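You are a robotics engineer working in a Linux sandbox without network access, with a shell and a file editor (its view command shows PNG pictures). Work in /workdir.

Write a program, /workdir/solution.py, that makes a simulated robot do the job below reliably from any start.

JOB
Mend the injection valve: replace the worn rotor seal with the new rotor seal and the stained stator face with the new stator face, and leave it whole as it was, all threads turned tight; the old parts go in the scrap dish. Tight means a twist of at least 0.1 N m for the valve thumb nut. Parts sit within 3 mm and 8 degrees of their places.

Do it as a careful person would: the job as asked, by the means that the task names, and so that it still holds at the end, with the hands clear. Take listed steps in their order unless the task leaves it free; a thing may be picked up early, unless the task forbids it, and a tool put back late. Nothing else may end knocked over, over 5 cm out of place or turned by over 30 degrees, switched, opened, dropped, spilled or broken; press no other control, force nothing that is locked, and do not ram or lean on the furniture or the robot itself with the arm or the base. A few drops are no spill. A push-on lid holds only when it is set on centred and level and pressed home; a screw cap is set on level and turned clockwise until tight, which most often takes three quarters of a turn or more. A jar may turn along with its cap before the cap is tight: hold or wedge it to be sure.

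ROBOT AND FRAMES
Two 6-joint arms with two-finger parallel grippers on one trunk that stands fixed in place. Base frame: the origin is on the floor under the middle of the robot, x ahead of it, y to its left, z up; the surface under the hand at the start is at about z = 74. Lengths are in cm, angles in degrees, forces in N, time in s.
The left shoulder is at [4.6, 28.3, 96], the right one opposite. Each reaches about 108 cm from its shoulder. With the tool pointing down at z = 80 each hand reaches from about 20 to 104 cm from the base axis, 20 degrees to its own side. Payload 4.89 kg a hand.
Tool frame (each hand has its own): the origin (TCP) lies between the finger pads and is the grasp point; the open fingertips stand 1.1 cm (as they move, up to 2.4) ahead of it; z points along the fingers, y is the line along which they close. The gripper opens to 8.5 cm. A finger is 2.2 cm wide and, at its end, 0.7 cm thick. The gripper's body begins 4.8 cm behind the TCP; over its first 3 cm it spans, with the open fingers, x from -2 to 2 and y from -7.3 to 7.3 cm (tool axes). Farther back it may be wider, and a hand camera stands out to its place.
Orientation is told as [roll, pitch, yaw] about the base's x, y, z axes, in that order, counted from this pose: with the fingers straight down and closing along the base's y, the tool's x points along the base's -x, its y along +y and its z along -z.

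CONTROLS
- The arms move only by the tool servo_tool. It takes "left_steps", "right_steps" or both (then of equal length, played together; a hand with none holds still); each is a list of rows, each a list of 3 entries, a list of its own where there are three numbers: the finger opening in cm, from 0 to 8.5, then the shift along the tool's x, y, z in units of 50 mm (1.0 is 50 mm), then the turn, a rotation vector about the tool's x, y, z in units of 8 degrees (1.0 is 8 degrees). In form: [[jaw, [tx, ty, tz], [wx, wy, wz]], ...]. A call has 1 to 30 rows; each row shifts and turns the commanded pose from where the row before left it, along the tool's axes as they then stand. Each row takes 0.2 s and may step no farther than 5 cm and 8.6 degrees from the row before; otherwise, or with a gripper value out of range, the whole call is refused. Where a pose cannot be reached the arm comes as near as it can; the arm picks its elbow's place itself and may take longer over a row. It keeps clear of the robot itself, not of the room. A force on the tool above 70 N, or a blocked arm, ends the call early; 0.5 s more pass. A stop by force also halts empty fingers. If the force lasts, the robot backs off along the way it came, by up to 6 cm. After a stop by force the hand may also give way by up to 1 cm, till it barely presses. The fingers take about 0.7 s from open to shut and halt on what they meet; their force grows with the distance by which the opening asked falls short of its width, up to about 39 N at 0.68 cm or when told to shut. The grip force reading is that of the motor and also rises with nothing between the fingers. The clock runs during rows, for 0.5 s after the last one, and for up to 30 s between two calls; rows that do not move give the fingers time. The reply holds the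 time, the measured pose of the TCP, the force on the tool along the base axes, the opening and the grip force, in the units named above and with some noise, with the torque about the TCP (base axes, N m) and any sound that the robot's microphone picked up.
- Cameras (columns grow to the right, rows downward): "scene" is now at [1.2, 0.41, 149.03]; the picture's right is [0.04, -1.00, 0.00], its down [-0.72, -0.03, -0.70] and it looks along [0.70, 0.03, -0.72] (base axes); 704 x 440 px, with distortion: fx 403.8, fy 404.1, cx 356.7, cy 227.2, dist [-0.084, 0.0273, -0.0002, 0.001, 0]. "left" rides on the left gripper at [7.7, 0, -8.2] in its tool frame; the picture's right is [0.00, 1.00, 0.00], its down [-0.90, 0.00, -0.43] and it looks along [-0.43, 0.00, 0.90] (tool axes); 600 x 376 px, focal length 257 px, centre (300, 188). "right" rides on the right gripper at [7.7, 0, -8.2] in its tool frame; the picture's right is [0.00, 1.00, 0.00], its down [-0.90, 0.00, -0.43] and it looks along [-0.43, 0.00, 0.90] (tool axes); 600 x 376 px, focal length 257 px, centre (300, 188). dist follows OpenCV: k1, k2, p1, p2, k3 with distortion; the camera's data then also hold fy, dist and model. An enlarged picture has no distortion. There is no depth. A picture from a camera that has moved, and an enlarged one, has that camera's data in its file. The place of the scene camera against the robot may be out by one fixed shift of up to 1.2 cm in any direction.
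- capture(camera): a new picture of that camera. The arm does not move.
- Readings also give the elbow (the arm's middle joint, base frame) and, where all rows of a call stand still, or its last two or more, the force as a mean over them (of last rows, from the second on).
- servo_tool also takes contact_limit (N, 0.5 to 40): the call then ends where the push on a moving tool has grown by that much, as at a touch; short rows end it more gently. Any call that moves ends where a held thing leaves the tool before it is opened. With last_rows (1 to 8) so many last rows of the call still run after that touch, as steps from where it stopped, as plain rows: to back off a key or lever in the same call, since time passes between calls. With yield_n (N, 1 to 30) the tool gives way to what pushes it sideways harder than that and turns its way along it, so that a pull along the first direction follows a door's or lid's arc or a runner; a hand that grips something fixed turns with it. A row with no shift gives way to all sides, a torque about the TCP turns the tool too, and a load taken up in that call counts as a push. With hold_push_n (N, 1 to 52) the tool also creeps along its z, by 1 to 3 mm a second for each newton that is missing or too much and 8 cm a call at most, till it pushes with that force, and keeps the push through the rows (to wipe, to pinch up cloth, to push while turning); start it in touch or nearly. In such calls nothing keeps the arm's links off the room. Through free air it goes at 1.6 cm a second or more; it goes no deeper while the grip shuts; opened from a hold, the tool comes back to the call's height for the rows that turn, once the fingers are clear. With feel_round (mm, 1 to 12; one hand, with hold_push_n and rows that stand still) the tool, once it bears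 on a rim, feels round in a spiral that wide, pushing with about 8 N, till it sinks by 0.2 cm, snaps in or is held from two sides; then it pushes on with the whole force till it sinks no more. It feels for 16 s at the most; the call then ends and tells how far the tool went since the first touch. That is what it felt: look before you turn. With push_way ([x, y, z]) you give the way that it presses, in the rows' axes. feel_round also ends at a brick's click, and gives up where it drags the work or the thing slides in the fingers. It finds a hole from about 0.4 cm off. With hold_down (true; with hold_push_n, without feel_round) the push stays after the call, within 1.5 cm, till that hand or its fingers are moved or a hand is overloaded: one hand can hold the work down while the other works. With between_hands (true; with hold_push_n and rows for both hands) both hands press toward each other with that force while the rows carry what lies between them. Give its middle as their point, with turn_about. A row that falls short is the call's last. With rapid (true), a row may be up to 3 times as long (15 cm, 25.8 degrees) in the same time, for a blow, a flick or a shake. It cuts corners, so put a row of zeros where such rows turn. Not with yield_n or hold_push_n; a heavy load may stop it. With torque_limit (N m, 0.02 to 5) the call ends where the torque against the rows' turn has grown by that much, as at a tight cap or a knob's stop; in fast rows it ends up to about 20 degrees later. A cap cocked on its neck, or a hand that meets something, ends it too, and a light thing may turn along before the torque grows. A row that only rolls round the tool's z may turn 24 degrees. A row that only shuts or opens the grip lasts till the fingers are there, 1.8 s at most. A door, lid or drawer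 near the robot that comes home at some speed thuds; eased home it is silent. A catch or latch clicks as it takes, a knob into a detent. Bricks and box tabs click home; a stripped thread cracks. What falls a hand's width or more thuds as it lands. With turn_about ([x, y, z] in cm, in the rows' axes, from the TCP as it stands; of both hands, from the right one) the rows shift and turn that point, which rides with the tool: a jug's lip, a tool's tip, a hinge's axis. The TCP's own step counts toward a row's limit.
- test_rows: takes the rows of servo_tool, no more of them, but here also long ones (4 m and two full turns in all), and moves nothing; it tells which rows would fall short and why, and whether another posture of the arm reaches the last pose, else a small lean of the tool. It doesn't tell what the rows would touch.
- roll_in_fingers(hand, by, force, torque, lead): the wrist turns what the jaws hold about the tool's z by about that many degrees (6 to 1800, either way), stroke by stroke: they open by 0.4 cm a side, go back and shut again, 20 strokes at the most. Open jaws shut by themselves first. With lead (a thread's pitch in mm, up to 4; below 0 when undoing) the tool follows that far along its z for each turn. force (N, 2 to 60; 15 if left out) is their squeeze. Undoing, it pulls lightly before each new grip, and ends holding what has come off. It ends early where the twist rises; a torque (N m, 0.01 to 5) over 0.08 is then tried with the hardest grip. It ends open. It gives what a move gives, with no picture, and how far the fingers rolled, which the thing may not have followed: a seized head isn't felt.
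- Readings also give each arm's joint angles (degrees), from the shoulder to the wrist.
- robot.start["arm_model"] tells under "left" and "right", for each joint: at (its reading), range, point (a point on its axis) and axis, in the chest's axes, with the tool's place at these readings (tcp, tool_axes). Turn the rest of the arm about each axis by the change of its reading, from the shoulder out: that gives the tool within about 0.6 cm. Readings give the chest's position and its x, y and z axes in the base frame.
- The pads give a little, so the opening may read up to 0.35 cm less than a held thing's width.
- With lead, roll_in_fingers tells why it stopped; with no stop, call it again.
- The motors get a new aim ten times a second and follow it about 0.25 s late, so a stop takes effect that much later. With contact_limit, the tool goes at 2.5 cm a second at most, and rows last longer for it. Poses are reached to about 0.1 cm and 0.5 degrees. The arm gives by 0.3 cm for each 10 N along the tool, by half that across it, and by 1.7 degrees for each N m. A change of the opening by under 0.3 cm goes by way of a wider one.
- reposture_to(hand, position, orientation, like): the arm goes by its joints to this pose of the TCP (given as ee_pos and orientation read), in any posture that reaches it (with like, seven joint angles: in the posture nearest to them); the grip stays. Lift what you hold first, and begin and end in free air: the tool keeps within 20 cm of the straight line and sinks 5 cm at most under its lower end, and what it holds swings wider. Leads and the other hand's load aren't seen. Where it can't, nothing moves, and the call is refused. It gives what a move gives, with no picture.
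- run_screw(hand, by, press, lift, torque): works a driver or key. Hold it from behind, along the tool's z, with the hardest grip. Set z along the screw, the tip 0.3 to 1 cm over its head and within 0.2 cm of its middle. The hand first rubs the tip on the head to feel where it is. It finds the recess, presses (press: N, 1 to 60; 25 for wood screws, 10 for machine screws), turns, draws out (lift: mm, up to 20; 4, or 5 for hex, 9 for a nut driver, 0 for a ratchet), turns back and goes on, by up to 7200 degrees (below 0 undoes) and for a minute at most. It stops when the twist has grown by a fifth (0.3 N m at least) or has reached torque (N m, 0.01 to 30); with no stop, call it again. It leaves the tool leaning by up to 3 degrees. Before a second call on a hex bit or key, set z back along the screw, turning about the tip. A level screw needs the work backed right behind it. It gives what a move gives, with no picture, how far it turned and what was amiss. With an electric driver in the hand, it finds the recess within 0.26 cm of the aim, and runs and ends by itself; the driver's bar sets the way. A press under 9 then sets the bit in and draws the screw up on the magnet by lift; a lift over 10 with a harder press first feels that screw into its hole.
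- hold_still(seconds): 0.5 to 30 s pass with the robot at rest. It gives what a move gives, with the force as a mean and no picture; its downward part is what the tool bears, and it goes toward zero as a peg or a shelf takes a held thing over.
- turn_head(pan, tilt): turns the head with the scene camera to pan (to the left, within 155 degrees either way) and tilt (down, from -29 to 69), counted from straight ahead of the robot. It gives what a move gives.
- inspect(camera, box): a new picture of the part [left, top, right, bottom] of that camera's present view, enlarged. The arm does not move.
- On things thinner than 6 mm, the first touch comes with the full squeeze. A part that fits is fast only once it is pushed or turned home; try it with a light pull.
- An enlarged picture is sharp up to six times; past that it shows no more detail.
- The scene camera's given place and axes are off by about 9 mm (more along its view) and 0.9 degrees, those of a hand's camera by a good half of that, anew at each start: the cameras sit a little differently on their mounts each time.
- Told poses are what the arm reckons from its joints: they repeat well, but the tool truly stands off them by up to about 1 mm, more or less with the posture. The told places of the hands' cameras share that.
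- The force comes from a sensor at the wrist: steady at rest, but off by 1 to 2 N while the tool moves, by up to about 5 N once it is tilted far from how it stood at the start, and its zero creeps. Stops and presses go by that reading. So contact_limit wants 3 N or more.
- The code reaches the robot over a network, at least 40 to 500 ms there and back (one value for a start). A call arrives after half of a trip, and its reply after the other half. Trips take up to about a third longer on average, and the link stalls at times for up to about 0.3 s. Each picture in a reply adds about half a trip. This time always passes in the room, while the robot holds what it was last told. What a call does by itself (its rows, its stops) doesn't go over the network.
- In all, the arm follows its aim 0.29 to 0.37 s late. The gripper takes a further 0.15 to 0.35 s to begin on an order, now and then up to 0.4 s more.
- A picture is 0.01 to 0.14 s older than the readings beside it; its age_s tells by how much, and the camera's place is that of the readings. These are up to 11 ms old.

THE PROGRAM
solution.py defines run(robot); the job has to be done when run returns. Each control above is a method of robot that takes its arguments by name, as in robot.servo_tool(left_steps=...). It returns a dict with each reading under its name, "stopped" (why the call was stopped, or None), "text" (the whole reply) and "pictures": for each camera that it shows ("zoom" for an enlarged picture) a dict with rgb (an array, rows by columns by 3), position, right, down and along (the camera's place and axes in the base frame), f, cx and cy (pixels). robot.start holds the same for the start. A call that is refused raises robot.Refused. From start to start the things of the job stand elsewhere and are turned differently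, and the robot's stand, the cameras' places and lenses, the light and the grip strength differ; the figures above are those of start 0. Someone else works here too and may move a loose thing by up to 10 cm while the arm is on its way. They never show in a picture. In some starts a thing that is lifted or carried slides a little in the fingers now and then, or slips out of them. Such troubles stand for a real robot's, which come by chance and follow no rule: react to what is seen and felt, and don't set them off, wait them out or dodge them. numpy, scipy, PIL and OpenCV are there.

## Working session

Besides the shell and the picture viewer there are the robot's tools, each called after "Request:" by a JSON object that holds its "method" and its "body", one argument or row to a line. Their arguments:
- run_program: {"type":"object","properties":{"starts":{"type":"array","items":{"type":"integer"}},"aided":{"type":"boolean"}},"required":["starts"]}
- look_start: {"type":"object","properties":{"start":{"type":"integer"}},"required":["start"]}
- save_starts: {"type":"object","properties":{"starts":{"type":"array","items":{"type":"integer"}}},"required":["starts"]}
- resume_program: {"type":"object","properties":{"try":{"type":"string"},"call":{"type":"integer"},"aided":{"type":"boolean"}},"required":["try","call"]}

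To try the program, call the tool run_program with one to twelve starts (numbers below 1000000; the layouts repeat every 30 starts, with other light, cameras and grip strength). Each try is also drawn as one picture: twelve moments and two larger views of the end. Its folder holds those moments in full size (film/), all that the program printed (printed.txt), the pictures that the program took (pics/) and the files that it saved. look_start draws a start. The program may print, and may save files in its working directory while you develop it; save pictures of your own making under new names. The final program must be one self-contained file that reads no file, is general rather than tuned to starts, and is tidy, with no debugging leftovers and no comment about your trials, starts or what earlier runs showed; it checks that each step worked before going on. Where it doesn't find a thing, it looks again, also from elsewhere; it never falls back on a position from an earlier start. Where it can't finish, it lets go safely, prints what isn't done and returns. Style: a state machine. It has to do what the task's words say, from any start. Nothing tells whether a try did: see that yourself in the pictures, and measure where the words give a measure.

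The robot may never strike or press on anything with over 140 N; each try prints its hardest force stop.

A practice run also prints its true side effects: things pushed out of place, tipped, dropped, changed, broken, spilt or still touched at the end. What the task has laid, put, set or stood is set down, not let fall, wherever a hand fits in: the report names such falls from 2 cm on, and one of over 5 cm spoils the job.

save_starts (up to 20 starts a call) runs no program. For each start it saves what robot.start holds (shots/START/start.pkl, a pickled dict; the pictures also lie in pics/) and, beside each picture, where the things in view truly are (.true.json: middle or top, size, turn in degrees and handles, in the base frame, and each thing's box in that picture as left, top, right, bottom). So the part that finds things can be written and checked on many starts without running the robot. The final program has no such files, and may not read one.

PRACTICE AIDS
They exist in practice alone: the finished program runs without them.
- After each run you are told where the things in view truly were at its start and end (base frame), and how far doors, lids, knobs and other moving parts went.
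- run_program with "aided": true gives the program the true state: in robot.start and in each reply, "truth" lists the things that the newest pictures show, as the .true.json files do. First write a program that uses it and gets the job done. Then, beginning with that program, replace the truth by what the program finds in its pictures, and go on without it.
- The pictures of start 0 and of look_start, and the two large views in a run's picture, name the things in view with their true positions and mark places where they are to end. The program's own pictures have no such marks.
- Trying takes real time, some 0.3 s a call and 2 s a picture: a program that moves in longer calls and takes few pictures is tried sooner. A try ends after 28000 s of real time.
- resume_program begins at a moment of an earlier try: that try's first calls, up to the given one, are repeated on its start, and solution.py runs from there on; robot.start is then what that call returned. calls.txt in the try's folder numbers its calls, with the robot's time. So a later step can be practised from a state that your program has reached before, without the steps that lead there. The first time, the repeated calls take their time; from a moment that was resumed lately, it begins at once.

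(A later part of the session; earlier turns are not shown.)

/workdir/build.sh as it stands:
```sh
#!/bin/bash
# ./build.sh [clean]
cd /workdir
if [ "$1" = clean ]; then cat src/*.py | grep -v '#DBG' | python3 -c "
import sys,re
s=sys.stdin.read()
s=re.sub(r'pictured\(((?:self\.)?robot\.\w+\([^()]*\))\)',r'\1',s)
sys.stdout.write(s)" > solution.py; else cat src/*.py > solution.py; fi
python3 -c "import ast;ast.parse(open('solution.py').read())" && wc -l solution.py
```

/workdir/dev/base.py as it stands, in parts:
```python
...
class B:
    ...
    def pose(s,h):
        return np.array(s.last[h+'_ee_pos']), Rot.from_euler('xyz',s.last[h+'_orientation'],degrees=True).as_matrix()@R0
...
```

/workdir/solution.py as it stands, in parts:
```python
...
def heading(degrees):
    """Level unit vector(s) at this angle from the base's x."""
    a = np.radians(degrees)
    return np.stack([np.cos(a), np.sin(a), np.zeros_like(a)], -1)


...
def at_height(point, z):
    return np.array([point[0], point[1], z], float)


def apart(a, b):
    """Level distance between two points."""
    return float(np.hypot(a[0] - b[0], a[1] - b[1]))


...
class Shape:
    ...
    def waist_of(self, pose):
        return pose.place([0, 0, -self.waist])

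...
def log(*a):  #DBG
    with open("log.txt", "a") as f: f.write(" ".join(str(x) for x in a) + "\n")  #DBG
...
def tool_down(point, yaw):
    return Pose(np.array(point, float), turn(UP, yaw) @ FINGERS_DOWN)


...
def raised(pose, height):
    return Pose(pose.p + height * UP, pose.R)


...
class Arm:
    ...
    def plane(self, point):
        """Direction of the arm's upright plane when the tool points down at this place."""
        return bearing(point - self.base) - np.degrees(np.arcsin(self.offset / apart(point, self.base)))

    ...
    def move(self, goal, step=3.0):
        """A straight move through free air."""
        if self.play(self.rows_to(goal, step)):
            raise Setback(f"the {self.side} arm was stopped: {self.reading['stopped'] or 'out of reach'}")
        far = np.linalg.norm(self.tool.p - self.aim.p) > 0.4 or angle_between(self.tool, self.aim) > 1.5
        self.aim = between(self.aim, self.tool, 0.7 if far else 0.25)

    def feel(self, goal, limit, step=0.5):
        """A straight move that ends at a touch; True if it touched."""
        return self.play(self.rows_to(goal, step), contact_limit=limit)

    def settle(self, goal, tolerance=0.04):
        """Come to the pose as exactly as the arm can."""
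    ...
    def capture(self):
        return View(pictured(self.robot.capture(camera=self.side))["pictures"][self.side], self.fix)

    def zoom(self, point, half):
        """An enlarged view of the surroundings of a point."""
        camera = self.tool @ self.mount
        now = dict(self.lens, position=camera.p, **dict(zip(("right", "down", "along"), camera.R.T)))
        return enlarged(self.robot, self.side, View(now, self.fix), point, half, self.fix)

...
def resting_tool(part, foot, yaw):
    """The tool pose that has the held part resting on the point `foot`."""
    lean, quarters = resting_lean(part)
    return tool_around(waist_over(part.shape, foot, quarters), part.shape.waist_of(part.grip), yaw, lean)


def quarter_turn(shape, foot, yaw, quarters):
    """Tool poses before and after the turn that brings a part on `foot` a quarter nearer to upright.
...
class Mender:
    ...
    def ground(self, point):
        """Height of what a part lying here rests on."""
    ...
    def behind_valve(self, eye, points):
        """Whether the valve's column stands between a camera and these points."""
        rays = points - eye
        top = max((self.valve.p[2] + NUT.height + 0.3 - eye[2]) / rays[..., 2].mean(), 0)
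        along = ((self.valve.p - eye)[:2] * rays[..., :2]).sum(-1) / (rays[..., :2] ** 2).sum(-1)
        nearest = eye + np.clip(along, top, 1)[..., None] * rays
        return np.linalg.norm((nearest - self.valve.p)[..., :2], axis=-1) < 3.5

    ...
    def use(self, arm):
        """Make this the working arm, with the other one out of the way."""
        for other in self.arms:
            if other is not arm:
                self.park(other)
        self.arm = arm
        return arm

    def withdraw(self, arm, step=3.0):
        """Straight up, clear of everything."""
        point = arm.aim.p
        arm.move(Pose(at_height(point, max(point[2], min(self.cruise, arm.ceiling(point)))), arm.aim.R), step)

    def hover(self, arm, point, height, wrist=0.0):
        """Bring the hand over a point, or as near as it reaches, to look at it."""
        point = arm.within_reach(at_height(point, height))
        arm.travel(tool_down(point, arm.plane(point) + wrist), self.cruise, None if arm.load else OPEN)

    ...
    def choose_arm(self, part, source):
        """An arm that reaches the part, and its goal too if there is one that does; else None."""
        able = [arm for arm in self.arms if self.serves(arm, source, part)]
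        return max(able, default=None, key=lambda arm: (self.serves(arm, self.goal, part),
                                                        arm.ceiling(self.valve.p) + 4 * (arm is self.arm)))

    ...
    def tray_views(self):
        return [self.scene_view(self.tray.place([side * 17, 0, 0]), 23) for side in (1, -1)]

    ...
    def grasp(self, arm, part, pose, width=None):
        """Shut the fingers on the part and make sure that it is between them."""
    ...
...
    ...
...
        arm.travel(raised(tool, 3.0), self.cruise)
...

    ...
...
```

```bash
                    sights += [sight for sight in self.sight_stator(arm, valve, 2.0)
                               if abs(wrap(sight[1].spin - valve.spin, 180)) < 6]
            fix, valve, _ = calibrate(sights, STATOR, valve.p[2])
        arm.fix, arm.valve = fix, upright(valve.p, valve.spin % 180)
        log("  fix", np.round(fix[:3], 2), np.round(np.degrees(fix[3:]), 2), np.round(valve.p, 2), valve.spin, miss)  #DBG

    @staticmethod
    def sight_stator(arm, guess, half):
        """One sight of the stator for the calibration, in a list that is empty if it was not seen."""
        view = arm.zoom(guess.p, STATOR.radius + half)
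        pose, share, marks = spot(view, STATOR, guess, half, np.arange(-2.4, 2.5, 0.6), LOOSE)[0]
        log("  calib", np.round(pose.p, 2), "%.1f %.1f %.2f %.2f" % (pose.spin, pose.tilt, share, marks))  #DBG
        if share < 0.65 or marks < 0.12 or pose.tilt > 6:
            return []
        return [(view, pose, *find_edges(view, STATOR, pose, 0.05)[:2])]

    def feel_top(self, arm, top):
        """The height of a nut's top, from a touch of the shut fingers near where it is expected."""
        touch = tool_down(top + fingertip(0) * UP, yaw_of(arm.aim))
        arm.travel(raised(touch, 1.2), self.cruise, 0)
        if not arm.feel(raised(touch, -1.2), 3, 0.1):
            raise Setback("no thumb nut was felt")
        z = arm.tool.p[2] - fingertip(0)
        arm.move(raised(arm.aim, 1.2))
        return z

    def adopt(self, valve):
        """Take over the valve's exact pose, and shift what the scene camera showed along with it."""
        shift = valve.p - self.valve.p
        self.scene_fix[:3] += Arm.camera_of(self.scene).R.T @ shift
        self.tray, self.dish = (Pose(pose.p + shift, pose.R) for pose in (self.tray, self.dish))
        self.valve, self.floor = valve, valve.p[2] + TRAY_FLOOR

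    def take_stock(self):
        """Note where the new parts lie, so that nothing is set down on them."""
        views = self.tray_views()
        for part in (self.new_face, self.new_seal):
            for score, point in self.leads_in(views, part)[:1]:
                if score > 1.2:
                    part.pose = upright(point)
        return self.next_step

    # ------------------------------------------------------------ states: deciding

    def next_step(self):
        while self.steps and self.steps[0][0].where == self.steps[0][1]:
            self.steps.pop(0)
        if not self.steps:
            return self.check_dish
        self.part, self.goal = self.steps[0]
        if self.part.where == "hand":
            return self.deliver
        if self.part.where != "valve":
            return self.approach
        arm = self.choose_arm(self.part, "valve")
        if arm is None:
            raise Hopeless("the valve is out of reach")
        self.use(arm)
        return self.unscrew if self.part.shape is NUT else self.lift_off

    def deliver(self):
        if not held_plainly(self.part):
            return self.stand_up
        if self.goal == "loose" or not self.serves(self.arm, self.goal, self.part):
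            return self.lay_aside
        return self.discard if self.goal == "dish" else self.fit

    def after_setback(self, trouble):
        log("SETBACK", trouble)  #DBG
        print("Setback:", trouble)
        count = self.setbacks[len(self.steps)] = self.setbacks.get(len(self.steps), 0) + 1
        for arm in self.arms:
            arm.reading = self.robot.hold_still(seconds=0.5)
            arm.aim = arm.tool
        if isinstance(trouble, Dropped):
            part, self.arm.load = self.arm.load, None
            part.where, part.pose = "lost", self.arm.tool @ part.grip
        if count > TRIES:
            return self.give_up(trouble)
        if any(arm.valve is None for arm in self.arms):
            return self.survey
        return getattr(trouble, "remedy", None) or self.next_step

    # ------------------------------------------------------------ states: taking apart

    def over_nut(self, arm, nut, wrist, rise):
        point = self.seat_of(nut, arm).p + (grasp_height(NUT) + rise) * UP
        return tool_down(point, arm.plane(point) + wrist)

    def unscrew(self):
        """Turn the nut anticlockwise stroke by stroke until a light pull lifts it."""
        arm, nut = self.arm, self.part
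        arm.travel(self.over_nut(arm, nut, -STROKE / 2, 2.8), self.cruise, 2 * NUT.radius + 1.0)
        if not any(self.look_for(arm, NUT, raised(self.seat_of(nut, arm), rise), 0.8) for rise in (0, NUT_THREAD)):
            raise Setback(f"the {nut.name} is not seen on its stud")
        rise = 0.0
        arm.settle(self.over_nut(arm, nut, -STROKE / 2, 2.0))
        if arm.feel(self.over_nut(arm, nut, -STROKE / 2, rise), 8):
            raise Setback(f"the fingers met something at the {nut.name}")
        for _ in range(16):
            self.grasp(arm, nut, raised(self.seat_of(nut, arm), rise))
            arm.play(arm.roll_rows(-STROKE))
            rise = min(rise + NUT_PITCH * STROKE / 360, NUT_THREAD)
            before = arm.tool.p[2]
            arm.play(arm.rows_to(raised(arm.aim, 0.55), 0.3) + arm.jaw_rows(0, 2))
            if arm.tool.p[2] - before > 0.33:
                break
            arm.load = None
            arm.play(arm.rows_to(self.over_nut(arm, nut, STROKE / 2, rise), 0.6))
            arm.play(arm.jaw_rows(2 * NUT.radius + 0.9) + arm.roll_rows(STROKE))
        else:
            raise Hopeless(f"the {nut.name} does not come off")
        nut.where = "hand"
        self.withdraw(arm, 0.5)
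        return self.lay_aside

    def lift_off(self):
        """Take the topmost part, with the fingers closing across the studs, and draw it up off them."""
        arm, part, shape = self.arm, self.part, self.part.shape
        seat = self.seat_of(part, arm)
        turns = (-90,) if shape.radius > STUD_OFFSET else (0, 180)
        tool = min((tool_down(seat.p + grasp_height(shape) * UP, arm.valve.spin + angle) for angle in turns),
                   key=lambda tool: abs(arm.wrist(tool)))
        arm.travel(Pose(at_height(tool.p, self.cruise), tool.R), self.cruise, 2 * shape.radius + GRASP_SLACK)
        pose = self.seated(arm, part)
        if not pose:
            arm.move(raised(arm.aim, -2.0))
            pose = self.seated(arm, part)
        if not pose:
            raise Setback(f"the {part.name} is not seen on the valve")
        if part is self.old_seal:
            self.new_seal.seat = upright(part.seat.p, pose.spin - arm.valve.spin)
        arm.settle(raised(tool, shape.height + 0.3))
        if arm.feel(tool, 8):
            raise Setback(f"the fingers met something at the {part.name}")
        self.grasp(arm, part, upright(seat.p, pose.spin if part is self.old_seal else seat.spin))
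        if all(arm.feel(Pose(at_height(arm.aim.p, self.cruise), arm.aim.R), 20) for _ in range(4)):
            arm.let_go()
            raise Hopeless(f"the {part.name} sticks on the valve")
        part.where = "hand"
        self.log_grip(arm, part)  #DBG
        return self.deliver

    # ------------------------------------------------------------ states: setting down

    def clear_spots(self, arm, part):
        """Points of the tray with room for the part, within reach of whichever arm takes it next."""
        clear, step = False, 0.5
        for view in self.tray_views():
            image, points = view.flattened(self.tray, np.divide(TRAY_SIZE, 2), step)
            clear |= is_blue(image) & view.shows(points)
        clear = cv2.morphologyEx(clear.astype(np.uint8), cv2.MORPH_CLOSE, np.ones((2, 2), np.uint8))
        for block in self.blocks(part):
            clear[block.level_distance(points) < 0] = 0
        room = cv2.distanceTransform(np.pad(clear, 1), cv2.DIST_L2, 5)[1:-1, 1:-1] * step - part.shape.radius
        away = np.linalg.norm((points - self.valve.p)[..., :2], axis=-1)
        behind = np.maximum(0, (points - self.valve.p)[..., 0])
        merit = np.where(room > 1.2, 200 + 15 * np.minimum(room, 3.5) - away - 2 * behind, 0)
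        takers = [other for other in self.arms if self.serves(other, self.goal, part)]
        users = [arm] if arm in takers else [arm] + takers[:1]
        for pixel, score in peaks(merit, 3, 400):
            point = at_height(points[pixel], self.floor)
            if score > 0 and all(self.serves(user, point + 3 * heading(bearing(point - user.base)), part)
                                 for user in users):
                yield point

    def lower(self, arm, part, tool):
        """Lower the held part until it rests, which it should at this tool pose, and let go."""
        touched = arm.feel(raised(tool, 0.5), 5) or arm.feel(raised(tool, -0.9), 3, 0.12)
        if not touched or arm.tool.p[2] > tool.p[2] + 1.1:
            raise Setback(f"the {part.name} did not come to rest")
        part.pose = tool @ part.grip
        part.where = "loose" if held_plainly(part) else "lost"
        arm.let_go()

    def set_down(self, arm, part, tool):
        arm.travel(raised(tool, 3.0), self.cruise)
        self.log_grip(arm, part)  #DBG
        self.lower(arm, part, tool)

    def best_resting_tool(self, arm, part, foot, slack):
        return self.best_tool(arm, [resting_tool(part, foot, yaw) for yaw in ALL_YAWS],
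                              2 * part.shape.radius + slack, part, arm.wrist(arm.aim))

    def lay_aside(self):
        """Set the held part down on a clear piece of the tray."""
        arm, part = self.arm, self.part
        for foot in self.clear_spots(arm, part):
            room, tool = self.best_resting_tool(arm, part, foot, GRASP_SLACK)
            if room > 0.8:
                self.set_down(arm, part, tool)
                self.withdraw(arm)
                return self.next_step
        self.hover(arm, self.tray.place([np.copysign(30, arm.base[1]), 25, 0]), self.cruise)
        raise Setback(f"no room is seen for the {part.name}")

    def turning_place(self, arm, part, quarters):
        """A clear spot and a yaw at which the hand can lean both ways."""
        blocks, hand = self.blocks(part), hand_points(2 * part.shape.radius + 1.0)
        for foot in self.clear_spots(arm, part):
            for wrist in (90, -90, 0, 45, -45, 135, -135):
                yaw = arm.plane(foot) + wrist
                tools = [resting_tool(part, foot, yaw)] + quarter_turn(part.shape, foot, yaw, quarters)
                if (all(clearance(tool, hand, blocks) > 1.0 for tool in tools)
                        and arm.can_pass([raised(tools[0], 10)] + tools)):
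                    return foot, yaw
        raise Setback(f"no room is seen to turn the {part.name} over", self.lay_aside)

    def stand_up(self):
        """Set a part that is held awry on the tray and turn it upright, a quarter turn at a time."""
        arm, part, shape = self.arm, self.part, self.part.shape
        _, quarters = resting_lean(part)
        if quarters == 0 or abs(part.grip.R[1, 2]) > 0.7:
            return self.lay_aside
        foot, yaw = self.turning_place(arm, part, quarters)
        self.set_down(arm, part, resting_tool(part, foot, yaw))
        for left in range(quarters, 0, -np.sign(quarters)):
            before, after = quarter_turn(shape, foot, yaw, left)
            arm.move(raised(arm.aim, 1.6))
            arm.settle(raised(before, 1.6), 0.08)
            arm.feel(before, 4, 0.15)
            self.grasp(arm, part, part.pose)
            part.where = "hand"
            arm.move(raised(arm.aim, 2.5), 1.0)
            arm.settle(raised(after, 2.5), 0.08)
            self.lower(arm, part, after)
        self.withdraw(arm)
        return self.approach

    def dish_spot(self, part):
        """Where the part is to stand in the dish: the face off the middle, the seal on the other side."""
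        along = -1.4
        if part is self.old_seal:
            along = -np.copysign(4.0, self.dish.inverse().place(self.old_face.pose.p)[0])
        return at_height(self.dish.place([along, 0, 0]), self.floor + DISH_FLOOR)

    def find_dish(self, arm):
        """Look at the dish from over it, following it if it has been moved."""
        for wrist in (0, 0, -60, 60, 0):
            self.hover(arm, self.dish.p, self.cruise + 2, wrist)
            found = self.dishes_in(arm.capture(), 1.8)
            log("  dish", [(np.round(d.p, 1), round(d.spin, 1)) for d in found], "was", np.round(self.dish.p, 1))  #DBG
            if found:
                self.dish = found[0]
                return
            self.dish = (self.dishes_in(self.scene_view(self.tray.p, 40), 3.5) or [self.dish])[0]
        raise Setback("the scrap dish is not seen")

    def discard(self):
        """Set the old part down in the scrap dish."""
        arm, part = self.arm, self.part
        self.find_dish(arm)
        room, tool = self.best_resting_tool(arm, part, self.dish_spot(part), 1.0)
        log("  space", room)  #DBG
        if room < 0:
            raise Setback(f"the fingers have no room in the dish for the {part.name}", self.lay_aside)
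        self.set_down(arm, part, tool)
        self.find_dish(arm)
        if self.in_dish(part.pose.p) and self.look_for(arm, part.shape, part.pose, 1.0):
            part.where = "dish"
        return self.next_step

    # ------------------------------------------------------------ states: fetching

    def leads_in(self, views, part):
        """Places in these views where the part might be, as (score, point), best first."""
        area = upright(at_height(self.tray.p, self.floor + part.shape.height), self.tray.spin)
        others, leads = self.lying_about(part), []
        for view in views:
            def possible(points, eye=view.eye):
                free = self.on_bench(points) & ~self.behind_valve(eye, points)
                return np.all([free] + [other.level_distance(points) > 0.5 for other in others], 0)

            leads += sightings(view, part.shape, area, np.divide(TRAY_SIZE, 2) + 12, possible)
        log("  leads", part.name, [(round(s, 2), np.round(p[:2], 1)) for s, p in leads])  #DBG
        return sorted(leads, key=lambda lead: -lead[0])

    def examine(self, part, point):
        """Look at a place from above; True if the part is there. Its pose is then known, however it lies."""
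        shape, arm = part.shape, self.choose_arm(part, point)
        if arm is None:
            return False
        self.use(arm)
        level = self.ground(point)
        guess = upright(at_height(point, level + shape.height))
        height = self.cruise if apart(point, self.valve.p) < 17 else self.floor + 9
        views, pose = [], None
        for wrist in (0, -120, 120):
            eye = (tool_down(at_height(point, height), arm.plane(point) + wrist) @ arm.mount).p
            if level > self.floor + 3 or not self.behind_valve(eye, guess.p):
                self.hover(arm, point, height, wrist)
                views.append(arm.zoom(guess.p, shape.radius + 4.5))
                pose = upright_part(views[-1], shape, guess, 4.0)
                if pose and part.where != "lost":
                    break
        else:
            levels = {self.ground(point + away * heading(angle)) for away in (0, 3) for angle in range(0, 360, 45)}
            pose = lie_in(views, shape, guess.p, sorted(levels))
        if not pose or any(other.level_distance(pose.p) < -0.5 and other.top > pose.p[2] - 0.5
                           for other in self.lying_about(part)):
            return False
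        if apart(pose.p, part.pose.p if part.pose else point) > 1.0:
            part.bad_yaws.clear()
        part.pose = pose
        return True

    def approach(self):
        """Look where the part was last."""
        if self.part.pose and self.examine(self.part, self.part.pose.p):
            return self.found
        return self.search

    def search(self):
        """Look over the bench for the part, from the head and then from the hands."""
        part, tried, leads = self.part, [], []
        part.pose = None
        for arm in self.arms:
            self.park(arm)
        for place in (None, (12, -4), (-12, -4), (25, 8), (-25, 8), (0, 14)):
            if place is None:
                views = self.tray_views()
            else:
                point = self.tray.place([*place, 0])
                self.hover(self.use(max(self.arms, key=lambda arm: arm.ceiling(point))), point, self.cruise + 8)
                views = [self.arm.capture()]
            leads = sorted(leads + self.leads_in(views, part), key=lambda lead: -lead[0])
            for score, point in leads:
                if score > (0.3 if place == (0, 14) else 0.7) and all(apart(point, p) > 2 for p in tried):
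                    tried.append(point)
                    if self.examine(part, point):
                        return self.found
        if self.examine(part, self.valve.p):
            return self.found
        raise Setback(f"the {part.name} is not seen anywhere")

    def found(self):
        """The part may already lie where it is to go; if not, it has to be picked up."""
        arm, part = self.arm, self.part
        if self.goal == "dish" and part.pose.p[2] < self.floor + DISH_RIM + 0.6:
            if apart(part.pose.p, self.dish.p) < 8:
                self.find_dish(arm)
            if self.in_dish(part.pose.p):
                part.where = "dish"
                return self.next_step
        if part.shape is not NUT and apart(part.pose.p, self.valve.p) < 0.5 and self.seated(arm, part):
            part.where = "valve"
            return self.next_step
        return self.pick_up

    def fitting_seats(self, arm, part, grip):
        """The turns of the part's seat that the arm can bring it to with this grip."""
        seat = self.seat_of(part, arm)
        turns = [0.0] if part is self.stator else np.arange(0, 360, part.shape.period)
        seats = [seat @ upright(STILL, spin) for spin in turns]
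        seats = [seat for seat in seats if abs(arm.wrist(seat @ grip.inverse())) <= WRIST_RANGE]
        if part.shape.radius < STUD_OFFSET:     # the fingers have to pass between the studs
            return [seat for seat in seats if abs(wrap(yaw_of(seat @ grip.inverse()) - arm.valve.spin, 180)) < 22]
        return seats

    def plain_grasp(self, arm, part):
        """Tool pose and opening with which the fingers come straight down round an upright part, or None."""
        point, width = part.pose.p + grasp_height(part.shape) * UP, 2 * part.shape.radius
        fitting = fresh = [tool_down(point, yaw) for yaw in ALL_YAWS if part.untried(yaw)]
        liked = arm.wrist(arm.aim)
        if self.goal == "valve" and part.shape is NUT:
            liked = STROKE / 2
        elif self.goal == "valve":
            fitting = [tool for tool in fresh if all(
                self.fitting_seats(arm, part, (tool @ upright(STILL, slack)).inverse() @ part.pose)
                for slack in (-6, 6))]
        for tools, slack, needed in ((fitting, GRASP_SLACK, 0.6), (fitting, 0.9, 0.3), (fresh, 0.9, 0.3)):
            room, tool = self.best_tool(arm, tools, width + slack, part, liked)
            log("  room", slack, round(room, 2), tool and round(yaw_of(tool)))  #DBG
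            if room >= needed:
                return tool, width + slack
        return None

    def awkward_grasp(self, arm, part):
        """Tool pose, opening and the part's width for the best grasp of a part that lies anyhow."""
        blocks, options = self.blocks(part), []
        foot = part.shape.waist_of(part.pose)[2] - part.shape.waist_height(part.pose.R[2, 2])
        for (cost, tool, width), slack in product(sorted(awkward_grasps(part), key=lambda way: way[0]), (1.4, 0.7)):
            cost += 0.4 * (1.4 - slack) + 0.5 * (not part.untried(yaw_of(tool)))
            if arm.reaches(tool) and all(ROOMY - cost > merit for merit, *_ in options):
                room = clearance(tool, hand_points(width + slack), blocks)
                if room > 0 and tool.place(hand_points(width))[:, 2].min() > foot + 0.1:
                    options.append((room - cost, tool, width + slack, width))
        if not options:
            raise Setback(f"the fingers have no room round the {part.name}")
        log("  awkward", [(round(o[0], 2), round(yaw_of(o[1])), round(180 - o[1].tilt), o[2:]) for o in sorted(options, key=lambda o: -o[0])[:2]])  #DBG
        return max(options, key=lambda option: option[0])[1:]

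    def pick_up(self):
        """Come down over a loose part, look once more and take it."""
        arm, part, shape = self.arm, self.part, self.part.shape
        plan = self.plain_grasp(arm, part) if part.pose.tilt < 1 else None
        tool, opening, width = (*plan, 2 * shape.radius) if plan else self.awkward_grasp(arm, part)
        height = self.cruise if apart(part.pose.p, self.valve.p) < 17 or not plan else self.floor + 9
        arm.travel(raised(tool, shape.height + 1.5), height, opening)
        arm.settle(raised(tool, shape.height + 0.3), 0.08)
        if plan:
            pose = self.look_for(arm, shape, part.pose, 2.0)
            if not pose or apart(pose.p, part.pose.p) > 0.35:
                part.pose = pose or part.pose
                raise Setback(f"the {part.name} is not where it was")
            part.pose, tool = pose, Pose(at_height(pose.p, tool.p[2]), tool.R)
        if arm.feel(tool, 5, 0.3) and arm.tool.p[2] > tool.p[2] + 0.25:
            part.bad_yaws.append(yaw_of(tool))
            raise Setback(f"the fingers met something at the {part.name}")
        self.grasp(arm, part, part.pose, width)
        part.where = "hand"
        part.bad_yaws.clear()
        self.log_grip(arm, part)  #DBG
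        self.withdraw(arm, 1.5)
        return self.deliver

    # ------------------------------------------------------------ states: building up

    def log_grip(self, arm, part):  #DBG
        if not held_plainly(part): return  #DBG
        view = arm.zoom((arm.tool @ part.grip).p, part.shape.radius + 1.0)  #DBG
        tool = arm.tool_in(view); guess = tool @ part.grip  #DBG
        pose, share, marks = spot(view, part.shape, guess, 0.8, (0.0, -0.4, -0.8), LOOSE if part.shape.radius > 2 else LEVEL)[0]  #DBG
        log("  ingrip", part.name, np.round((tool.inverse() @ pose).p - part.grip.p, 2), "spin %.1f tilt %.1f share %.2f marks %.2f" % (wrap(pose.spin - guess.spin, part.shape.period), pose.tilt, share, marks))  #DBG

    def measure_grip(self, arm, part):
        """See how the part sits in the fingers now, for it may have slid."""
        shape = part.shape
        view = arm.zoom((arm.tool @ part.grip).p, shape.radius + 1.0)
        tool = arm.tool_in(view)
        guess = tool @ part.grip
        pose, share, _ = spot(view, shape, guess, 0.8, (0.0, -0.4, -0.8),
                              LOOSE if shape.radius > STUD_OFFSET else LEVEL)[0]
        log("  grip", np.round((tool.inverse() @ pose).p - part.grip.p, 2), "spin %.1f tilt %.1f share %.2f" % (wrap(pose.spin - guess.spin, shape.period), pose.tilt, share))  #DBG
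        if shape.radius < STUD_OFFSET:      # the depth of a small part is known better from the grasp
            unslid, unslid_share, _ = spot(view, shape, guess, 0.8)[0]
            log("  grip unslid", np.round((tool.inverse() @ unslid).p - part.grip.p, 2), "spin %.1f share %.2f" % (wrap(unslid.spin - guess.spin, shape.period), unslid_share))  #DBG
            if abs(pose.p[2] - guess.p[2]) < 0.15 or unslid_share > share:
                pose, share = unslid, unslid_share
        if share < 0.42:
            raise Setback(f"the {part.name} is not seen well in the fingers", self.lay_aside)
        spin = guess.spin + wrap(pose.spin - guess.spin, shape.period) if shape.marks else guess.spin
        part.grip = tool.inverse() @ Pose(pose.p, pose.R @ turn(UP, spin - pose.spin))
        if not held_plainly(part):
            raise Setback(f"the {part.name} has slid in the fingers", self.lay_aside)

    @staticmethod
    def ease_down(arm, part, seat, mouth, lowest):
        """Lower the held part into a fit that begins `mouth` over its seat, giving way at each touch.

        Returns how far over its seat it has come to rest.
        """
        def rise():
            return (arm.tool @ part.grip).p[2] - seat.p[2]

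        stalls = 0
        while stalls < 3:
            before = rise()
            entered = lowest + 0.8 < before < mouth - 0.5
            target = lowest + 0.6 if entered else mouth - 0.7 if before > lowest + 0.8 else lowest - 0.5
            touched = arm.feel(raised(arm.aim, target - before), 5, 0.35 if entered else 0.12)
            if rise() < lowest + 0.12 and (touched or rise() < lowest - 0.3):
                break
            stalls = stalls + 1 if before - rise() < 0.04 else 0
        log("  eased to", round(rise(), 2))  #DBG
        return rise()

    def fit(self):
        """Bring the held part over its studs or peg and lower it into its place."""
        arm, part, shape = self.arm, self.part, self.part.shape
        if shape is NUT:
            seats = [upright(self.seat_of(part, arm).p, (self.over_nut(arm, part, STROKE / 2, 0) @ part.grip).spin)]
        else:
            seats = self.fitting_seats(arm, part, part.grip)
        if not seats:
            return self.lay_aside
        seat = min(seats, key=lambda seat: abs(arm.wrist(seat @ part.grip.inverse())))
        mouth = (PEG_TIP if shape is NEW_SEAL else STUD_TIP) + shape.height - part.seat.p[2]
        above = STUD_TIP + shape.height - part.seat.p[2] + 1.0
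        arm.travel(raised(seat @ part.grip.inverse(), above), self.cruise)
        self.measure_grip(arm, part)
        tool = seat @ part.grip.inverse()
        if shape is NEW_SEAL:
            arm.settle(raised(tool, above), 0.1)
            if arm.feel(raised(tool, mouth + 0.6), 5):
                raise Setback(f"the {part.name} met a stud", self.lay_aside)
        lowest = NUT_THREAD if shape is NUT else 0.0
        for shift in SPIRAL:
            arm.settle(raised(Pose(tool.p + shift, tool.R), mouth + 0.3))
            rise = self.ease_down(arm, part, seat, mouth, lowest)
            if rise < lowest + 0.25:
                break
            arm.move(raised(arm.aim, mouth + 0.3 - rise))
        else:
            raise Setback(f"the {part.name} does not go into its place", self.lay_aside)
        if shape is NUT:
            return self.screw_on
        arm.let_go()
        part.where, part.pose = "lost", seat
        self.withdraw(arm, 2.0)
        if not self.seated(arm, part):
            raise Setback(f"the {part.name} is not seen in its place")
        part.where = "valve"
        return self.next_step

    def regrip(self, arm, nut, rise):
        """Let go of the nut, turn the wrist back and take it again; returns the moment's zero."""
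        arm.load = None
        arm.play(arm.jaw_rows(2 * NUT.radius + 0.9) + arm.roll_rows(arm.wrist(arm.aim) - STROKE / 2))
        arm.settle(self.over_nut(arm, nut, STROKE / 2, rise), 0.08)
        zero = arm.steady_twist()
        self.grasp(arm, nut, raised(self.seat_of(nut, arm), rise))
        return zero

    @staticmethod
    def tighten(arm, zero):
        """Turn on in small steps; True if the twist shows that the nut is tight."""
        twists = []
        while len(twists) < 18 and max(twists, default=0) < TIGHT:
            arm.play(arm.roll_rows(5) + arm.jaw_rows(0, 2))
            twists.append(arm.read("moment")[2] - zero)
        log("  twists", " ".join("%.2f" % t for t in twists))  #DBG
        return max(twists) >= TIGHT or sorted(twists)[-3] >= TIGHT_ENOUGH

    def screw_on(self):
        """Turn the nut clockwise, stroke by stroke, until it is tight, and feel that it is down."""
        arm, nut = self.arm, self.part
        rise, zero, snug = NUT_THREAD, 0.0, False
        nut.where, nut.pose = "lost", raised(self.seat_of(nut, arm), rise)
        for _ in range(16):
            if not snug:
                arm.play(arm.rows_to(raised(arm.aim, -0.12), 0.3))
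                before = arm.wrist(arm.aim)
                snug = arm.play(arm.roll_rows(STROKE), torque_limit=0.12)
                rise = max(rise - NUT_PITCH * (before - arm.wrist(arm.aim)) / 360, 0.0)
                log("  screw", round(rise, 2), snug, arm.read("moment"))  #DBG
            elif self.tighten(arm, zero):
                break
            else:
                snug = False
            zero = self.regrip(arm, nut, rise)
        arm.let_go(0.9)
        seat = self.seat_of(nut, arm)
        arm.move(raised(arm.aim, 2.3), 2.0)
        rise = self.feel_top(arm, seat.p) - seat.p[2]
        log("  nut stands at", round(rise, 2))  #DBG
        if rise > 0.2 or not snug:
            raise Setback(f"the {nut.name} has not come tight on its seat", self.unscrew)
        nut.where = "valve"
        return self.next_step

    # ------------------------------------------------------------ states: ending

    def check_dish(self):
        """See that both old parts are still in the dish."""
        self.goal = "dish"
        self.find_dish(self.use(max(self.arms, key=lambda arm: arm.ceiling(self.dish.p))))
        for part in self.scrap:
            there = self.in_dish(part.pose.p) and self.look_for(self.arm, part.shape, part.pose, 1.0)
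            if not there and not part.rechecked:
                part.where, part.rechecked = "lost", True
                self.steps.append((part, "dish"))
        return self.next_step if self.steps else self.finish

    def finish(self):
        for arm in self.arms:
            self.park(arm)
        print("The valve is mended.")

    def give_up(self, trouble):
        """Set down what is held, take the hands away and tell what is left to do."""
        log("GIVE UP", trouble)  #DBG
        print("Stopping:", trouble)
        for arm in self.arms:
            for ending in (self.lay_aside, lambda: arm.feel(raised(arm.aim, -20), 5), arm.let_go):
                if arm.load:
                    with suppress(Setback, self.robot.Refused):
                        ending()
            with suppress(Setback, self.robot.Refused):
                self.park(arm)
        places = {"loose": "taken off", "dish": "put in the scrap dish", "valve": "fitted"}
        for part, goal in self.steps:
            print(f"Not done: the {part.name} is not {places[goal]}.")


def run(robot):
    Mender(robot).run()
E
python3 - <<'E'
def sub(f, a, b):
    s=open(f).read(); assert s.count(a)==1, (f, a, s.count(a)); open(f,'w').write(s.replace(a,b))
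sub('/workdir/src/a_head.py',"from dataclasses","from contextlib import suppress\nfrom dataclasses")
sub('/workdir/src/b_shapes.py','''met something beside it
''','''met something beside it
    rechecked: bool = False

    def untried(self, yaw):
        return all(abs(wrap(yaw - bad, 180)) > 20 for bad in self.bad_yaws)
''')
sub('/workdir/src/c_vision.py','''def nut_pair(view''','''def upright_part(view, shape, guess, half, freedoms=SLIDE):
    """The pose of a part that stands upright near a guess, if its top is clearly seen; else None."""
    for pose, share, marks in spot(view, shape, guess, half, freedoms=freedoms):
        like = top_likeness(view, shape, pose)
        log("  look", np.round(pose.p, 2), "off", np.round(pose.p - guess.p, 2), "spin %.1f tilt %.1f share %.2f marks %.2f like %.2f" % (pose.spin, pose.tilt, share, marks, like))  #DBG
        if share > 0.42 and like > 0.3 and (marks > 0.12 or not shape.marks or shape.mark_shade < 0):
            return pose
    return None


def nut_pair(view''')
sub('/workdir/src/c_vision.py','''def calibrate(sights, shape, z):''','''def lie_in(views, shape, point, levels):
    pose, rating = find_lie(views, shape, point, 3.5, levels)
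    return pose


def calibrate(sights, shape, z):''')
E
./build.sh
```

```text
1834 solution.py
```

```bash
cd /workdir; cat > dev/common.py <<'E'

import pickle
class Probe(Mender):
    n = 0
    def truth(self, part, near):
        r = self.robot.capture(camera="scene")
        key = {"first thumb nut": "valve thumb nut", "second thumb nut": "valve thumb nut", "stator": "valve stator"}.get(part.name, part.name)
        ts = [t for t in r.get("truth", []) if t["name"] == key and "centre" in t]
        return min(ts, key=lambda t: apart(t["centre"], near), default=None)
    def photograph(self, part, point, tag):
        arm = self.choose_arm(part, point)
        if arm is None: return
        self.use(arm)
        level = self.ground(point)
        guess = at_height(point, level + part.shape.height)
        height = self.cruise if apart(point, self.valve.p) < 17 else self.floor + 9
        pics, truths = [], []
        for wrist in (0, -120, 120):
            eye = (tool_down(at_height(point, height), arm.plane(point) + wrist) @ arm.mount).p
            if level > self.floor + 3 or not self.behind_valve(eye, guess):
                self.hover(arm, point, height, wrist)
                pics.append(arm.zoom(guess, part.shape.radius + 4.5).picture)
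        t = self.truth(part, point)
        levels = sorted({self.ground(point + away * heading(angle)) for away in (0, 3) for angle in range(0, 360, 45)})
        self.n += 1
        pickle.dump(dict(name=part.name, tag=tag, pics=pics, fix=arm.fix, guess=guess, levels=levels, truth=t), open("s%02d.pkl" % self.n, "wb"))
        log("PHOTO", self.n, part.name, tag, t)
E
cat > dev/p_flip.py <<'E'

class Flip(Probe):
    def take_stock(self):
        super().take_stock()
        self.steps = [(p, "x") for p in (self.new_seal, self.new_face, *self.nuts, self.stator, self.old_face, self.old_seal)]
        return self.next_step
    def serves(self, arm, place, part):
        return True if isinstance(place, str) and place == "x" else super().serves(arm, place, part)
    def lay_aside(self): return self.deliver()
    def deliver(self):
        arm, part, shape = self.arm, self.part, self.part.shape
        foot, yaw = self.turning_place(arm, part, 2)
        log("TURN at", foot, yaw, arm.plane(foot))
        self.set_down(arm, part, resting_tool(part, foot, yaw))
        count = 1 if part is self.nuts[1] else 2
        for k in range(count):
            left = (0, -1)[k]
            a, b = quarter_turn(shape, foot, yaw, (-1, -2)[k])
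            before, after = b, a
            arm.move(raised(arm.aim, 1.6))
            arm.settle(raised(before, 1.6), 0.08)
            arm.feel(before, 4, 0.15)
            self.grasp(arm, part, part.pose)
            arm.move(raised(arm.aim, 2.5), 1.0)
            arm.settle(raised(after, 2.5), 0.08)
            self.lower(arm, part, after)
            log("TRUTH", self.truth(part, foot), "believed", np.round(shape.waist_of(part.pose), 2), round(part.pose.tilt))
        self.withdraw(arm)
        part.where = "loose"
        self.photograph(part, foot + [0.7, -0.5, 0], "flip")
        self.steps.pop(0)
        return self.next_step
    def check_dish(self):
        self.tray_views()
        return self.finish
def run(robot):
    Flip(robot).run()
E
./build.sh; cat dev/common.py dev/p_flip.py >> solution.py
```

```text
1834 solution.py
```

Request:
{"method": "run_program", "body": {
  "starts": [2,4,12],
  "aided": true
}}

```text
start 2: the program ran to its end; ended at 894 s after 501 calls; force stops 0; side effects: none; picture: runs/015_start2/film.png
truly, at the start (base frame, cm): new rotor seal middle [52.3, 28.0, 75.2], turned -103.0 degrees; new stator face middle [63.1, 17.9, 75.6], turned -102.0 degrees; valve stator middle [66.5, 5.0, 84.5], turned -90.0 degrees; valve thumb nut middle [66.5, 7.1, 86.4], turned -90.0 degrees; valve thumb nut middle [66.5, 2.9, 86.4], turned -90.0 degrees; stained stator face middle [66.5, 5.0, 82.6], turned -90.0 degrees; scrap dish top [71.0, -14.5, 75.0], turned -90.0 degrees; scrap dish middle [71.0, -14.5, 75.8], turned -90.0 degrees; valve body middle [66.5, 5.0, 80.7], turned -90.0 degrees
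truly, at the end (base frame, cm): new rotor seal middle [55.9, 8.6, 75.2], turned 175.0 degrees; new stator face middle [54.5, -2.6, 75.6], turned 114.0 degrees; valve stator middle [59.1, -11.4, 75.5], turned 140.0 degrees; valve thumb nut middle [56.8, 14.6, 75.5], turned -126.0 degrees; valve thumb nut middle [65.8, 18.6, 75.6], turned -154.0 degrees; worn rotor seal middle [67.0, 25.4, 75.2], turned -75.0 degrees; stained stator face middle [58.7, 22.7, 75.6], turned -14.0 degrees; scrap dish top [71.0, -14.5, 75.0], turned -90.0 degrees
The valve is mended.

start 4: the program crashed; ended at 577 s after 388 calls; force stops 0; side effects: none; picture: runs/015_start4/film.png
truly, at the start (base frame, cm): new rotor seal middle [73.4, 26.9, 75.2], turned 45.0 degrees; new stator face middle [72.1, 34.3, 75.6], turned -163.0 degrees; valve stator middle [81.5, 5.0, 84.5], turned -90.0 degrees; valve thumb nut middle [81.5, 7.1, 86.4], turned -90.0 degrees; valve thumb nut middle [81.5, 2.9, 86.4], turned -90.0 degrees; stained stator face middle [81.5, 5.0, 82.6], turned -90.0 degrees; scrap dish top [86.0, -14.5, 75.0], turned -90.0 degrees
truly, at the end (base frame, cm): new rotor seal middle [70.5, 8.6, 75.2], turned 17.0 degrees; new stator face middle [69.2, -2.4, 75.6], turned -123.0 degrees; valve stator middle [73.4, -11.4, 77.5], turned 152.0 degrees; valve thumb nut middle [72.1, 15.2, 75.5], turned -123.0 degrees; valve thumb nut middle [80.6, 19.1, 75.6], turned -152.0 degrees; stained stator face middle [81.5, 5.0, 82.6], turned -90.0 degrees; scrap dish top [86.0, -14.5, 75.0], turned -90.0 degrees
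Setback: the stator slipped out
Setback: the left arm was stopped: stopped in row 4 (left hand): the held thing left the tool; the commanded pose is now the measured one
Setback: the left arm was stopped: out of reach
Setback: the left arm was stopped: out of reach
Setback: the left arm was stopped: out of reach
Setback: the left arm was stopped: out of reach
Setback: the left arm was stopped: out of reach
Setback: the left arm was stopped: out of reach
Setback: the left arm was stopped: out of reach
Setback: the left arm was stopped: out of reach
Setback: the left arm was stopped: out of reach
Stopping: the left arm was stopped: out of reach
Traceback (most recent call last):
  File "solution.py", line 1028, in run
    state = state()
  File "solution.py", line 1556, in approach
    if self.part.pose and self.examine(self.part, self.part.pose.p):
                          ~~~~~~~~~~~~^^^^^^^^^^^^^^^^^^^^^^^^^^^^^
  File "solution.py", line 1538, in examine
    self.hover(arm, point, height, wrist)
    ~~~~~~~~~~^^^^^^^^^^^^^^^^^^^^^^^^^^^
  File "solution.py", line 1125, in hover
    arm.travel(tool_down(point, arm.plane(point) + wrist), self.cruise, None if arm.load else OPEN)
    ~~~~~~~~~~^^^^^^^^^^^^^^^^^^^^^^^^^^^^^^^^^^^^^^^^^^^^^^^^^^^^^^^^^^^^^^^^^^^^^^^^^^^^^^^^^^^^^
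  File "solution.py", line 815, in travel
    self.move(Pose(over, goal.R))
    ~~~~~~~~~^^^^^^^^^^^^^^^^^^^^
  File "solution.py", line 785, in move
    raise Setback(f"the {self.side} arm was stopped: {self.reading['stopped'] or 'out of reach'}")
<run_path>.Setback: the left arm was stopped: out of reach

During handling of the above exception, another exception occurred:

Traceback (most recent call last):
  File "solution.py", line 1898, in run
    Flip(robot).run()
    ~~~~~~~~~~~~~~~^^
  File "solution.py", line 1030, in run
    state = self.after_setback(trouble)
  File "solution.py", line 1326, in after_setback
    return self.give_up(trouble)
           ~~~~~~~~~~~~^^^^^^^^^
  File "solution.py", line 1830, in give_up
    print(f"Not done: the {part.name} is not {places[goal]}.")
                                              ~~~~~~^^^^^^
KeyError: 'x'

start 12: the program crashed; ended at 797 s after 517 calls; force stops 0; side effects: none; picture: runs/015_start12/film.png
truly, at the start (base frame, cm): new rotor seal middle [75.3, -2.2, 75.2], turned -115.0 degrees; new stator face middle [53.2, 2.4, 75.6], turned -104.0 degrees; valve stator middle [66.5, -5.0, 84.5], turned -90.0 degrees; valve thumb nut middle [66.5, -2.9, 86.4], turned -90.0 degrees; valve thumb nut middle [66.5, -7.1, 86.4], turned -90.0 degrees; stained stator face middle [66.5, -5.0, 82.6], turned -90.0 degrees; scrap dish top [71.0, -24.5, 75.0], turned -90.0 degrees; scrap dish middle [71.0, -24.5, 75.8], turned -90.0 degrees; valve body middle [66.5, -5.0, 80.7], turned -90.0 degrees; valve kit tray middle [63.5, -5.0, 74.5], turned -90.0 degrees
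truly, at the end (base frame, cm): new rotor seal middle [54.4, -5.6, 75.2], turned 143.0 degrees; new stator face middle [54.7, -13.0, 75.6], turned 54.0 degrees; valve stator middle [58.7, 9.9, 75.5], turned 74.0 degrees; valve thumb nut middle [66.1, 7.3, 75.5], turned 7.0 degrees; valve thumb nut middle [56.9, 1.8, 75.6], turned -5.0 degrees; worn rotor seal middle [66.8, 15.4, 75.2], turned 110.0 degrees; stained stator face middle [58.4, -21.6, 75.6], turned 1.0 degrees; scrap dish top [71.0, -24.6, 75.0], turned -90.0 degrees
Setback: the right arm was stopped: out of reach
Setback: the right arm was stopped: out of reach
Setback: the right arm was stopped: out of reach
Setback: the right arm was stopped: out of reach
Setback: the right arm was stopped: out of reach
Setback: the right arm was stopped: out of reach
Setback: the right arm was stopped: out of reach
Setback: the right arm was stopped: out of reach
Setback: the right arm was stopped: out of reach
Setback: the right arm was stopped: out of reach
Setback: the right arm was stopped: out of reach
Stopping: the right arm was stopped: out of reach
Traceback (most recent call last):
  File "solution.py", line 1028, in run
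    state = state()
  File "solution.py", line 1556, in approach
    if self.part.pose and self.examine(self.part, self.part.pose.p):
                          ~~~~~~~~~~~~^^^^^^^^^^^^^^^^^^^^^^^^^^^^^
  File "solution.py", line 1538, in examine
    self.hover(arm, point, height, wrist)
    ~~~~~~~~~~^^^^^^^^^^^^^^^^^^^^^^^^^^^
  File "solution.py", line 1125, in hover
    arm.travel(tool_down(point, arm.plane(point) + wrist), self.cruise, None if arm.load else OPEN)
    ~~~~~~~~~~^^^^^^^^^^^^^^^^^^^^^^^^^^^^^^^^^^^^^^^^^^^^^^^^^^^^^^^^^^^^^^^^^^^^^^^^^^^^^^^^^^^^^
  File "solution.py", line 815, in travel
    self.move(Pose(over, goal.R))
    ~~~~~~~~~^^^^^^^^^^^^^^^^^^^^
  File "solution.py", line 785, in move
    raise Setback(f"the {self.side} arm was stopped: {self.reading['stopped'] or 'out of reach'}")
<run_path>.Setback: the right arm was stopped: out of reach

During handling of the above exception, another exception occurred:

Traceback (most recent call last):
  File "solution.py", line 1898, in run
    Flip(robot).run()
    ~~~~~~~~~~~~~~~^^
  File "solution.py", line 1030, in run
    state = self.after_setback(trouble)
  File "solution.py", line 1326, in after_setback
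    return self.give_up(trouble)
           ~~~~~~~~~~~~^^^^^^^^^
  File "solution.py", line 1830, in give_up
    print(f"Not done: the {part.name} is not {places[goal]}.")
                                              ~~~~~~^^^^^^
KeyError: 'x'
```

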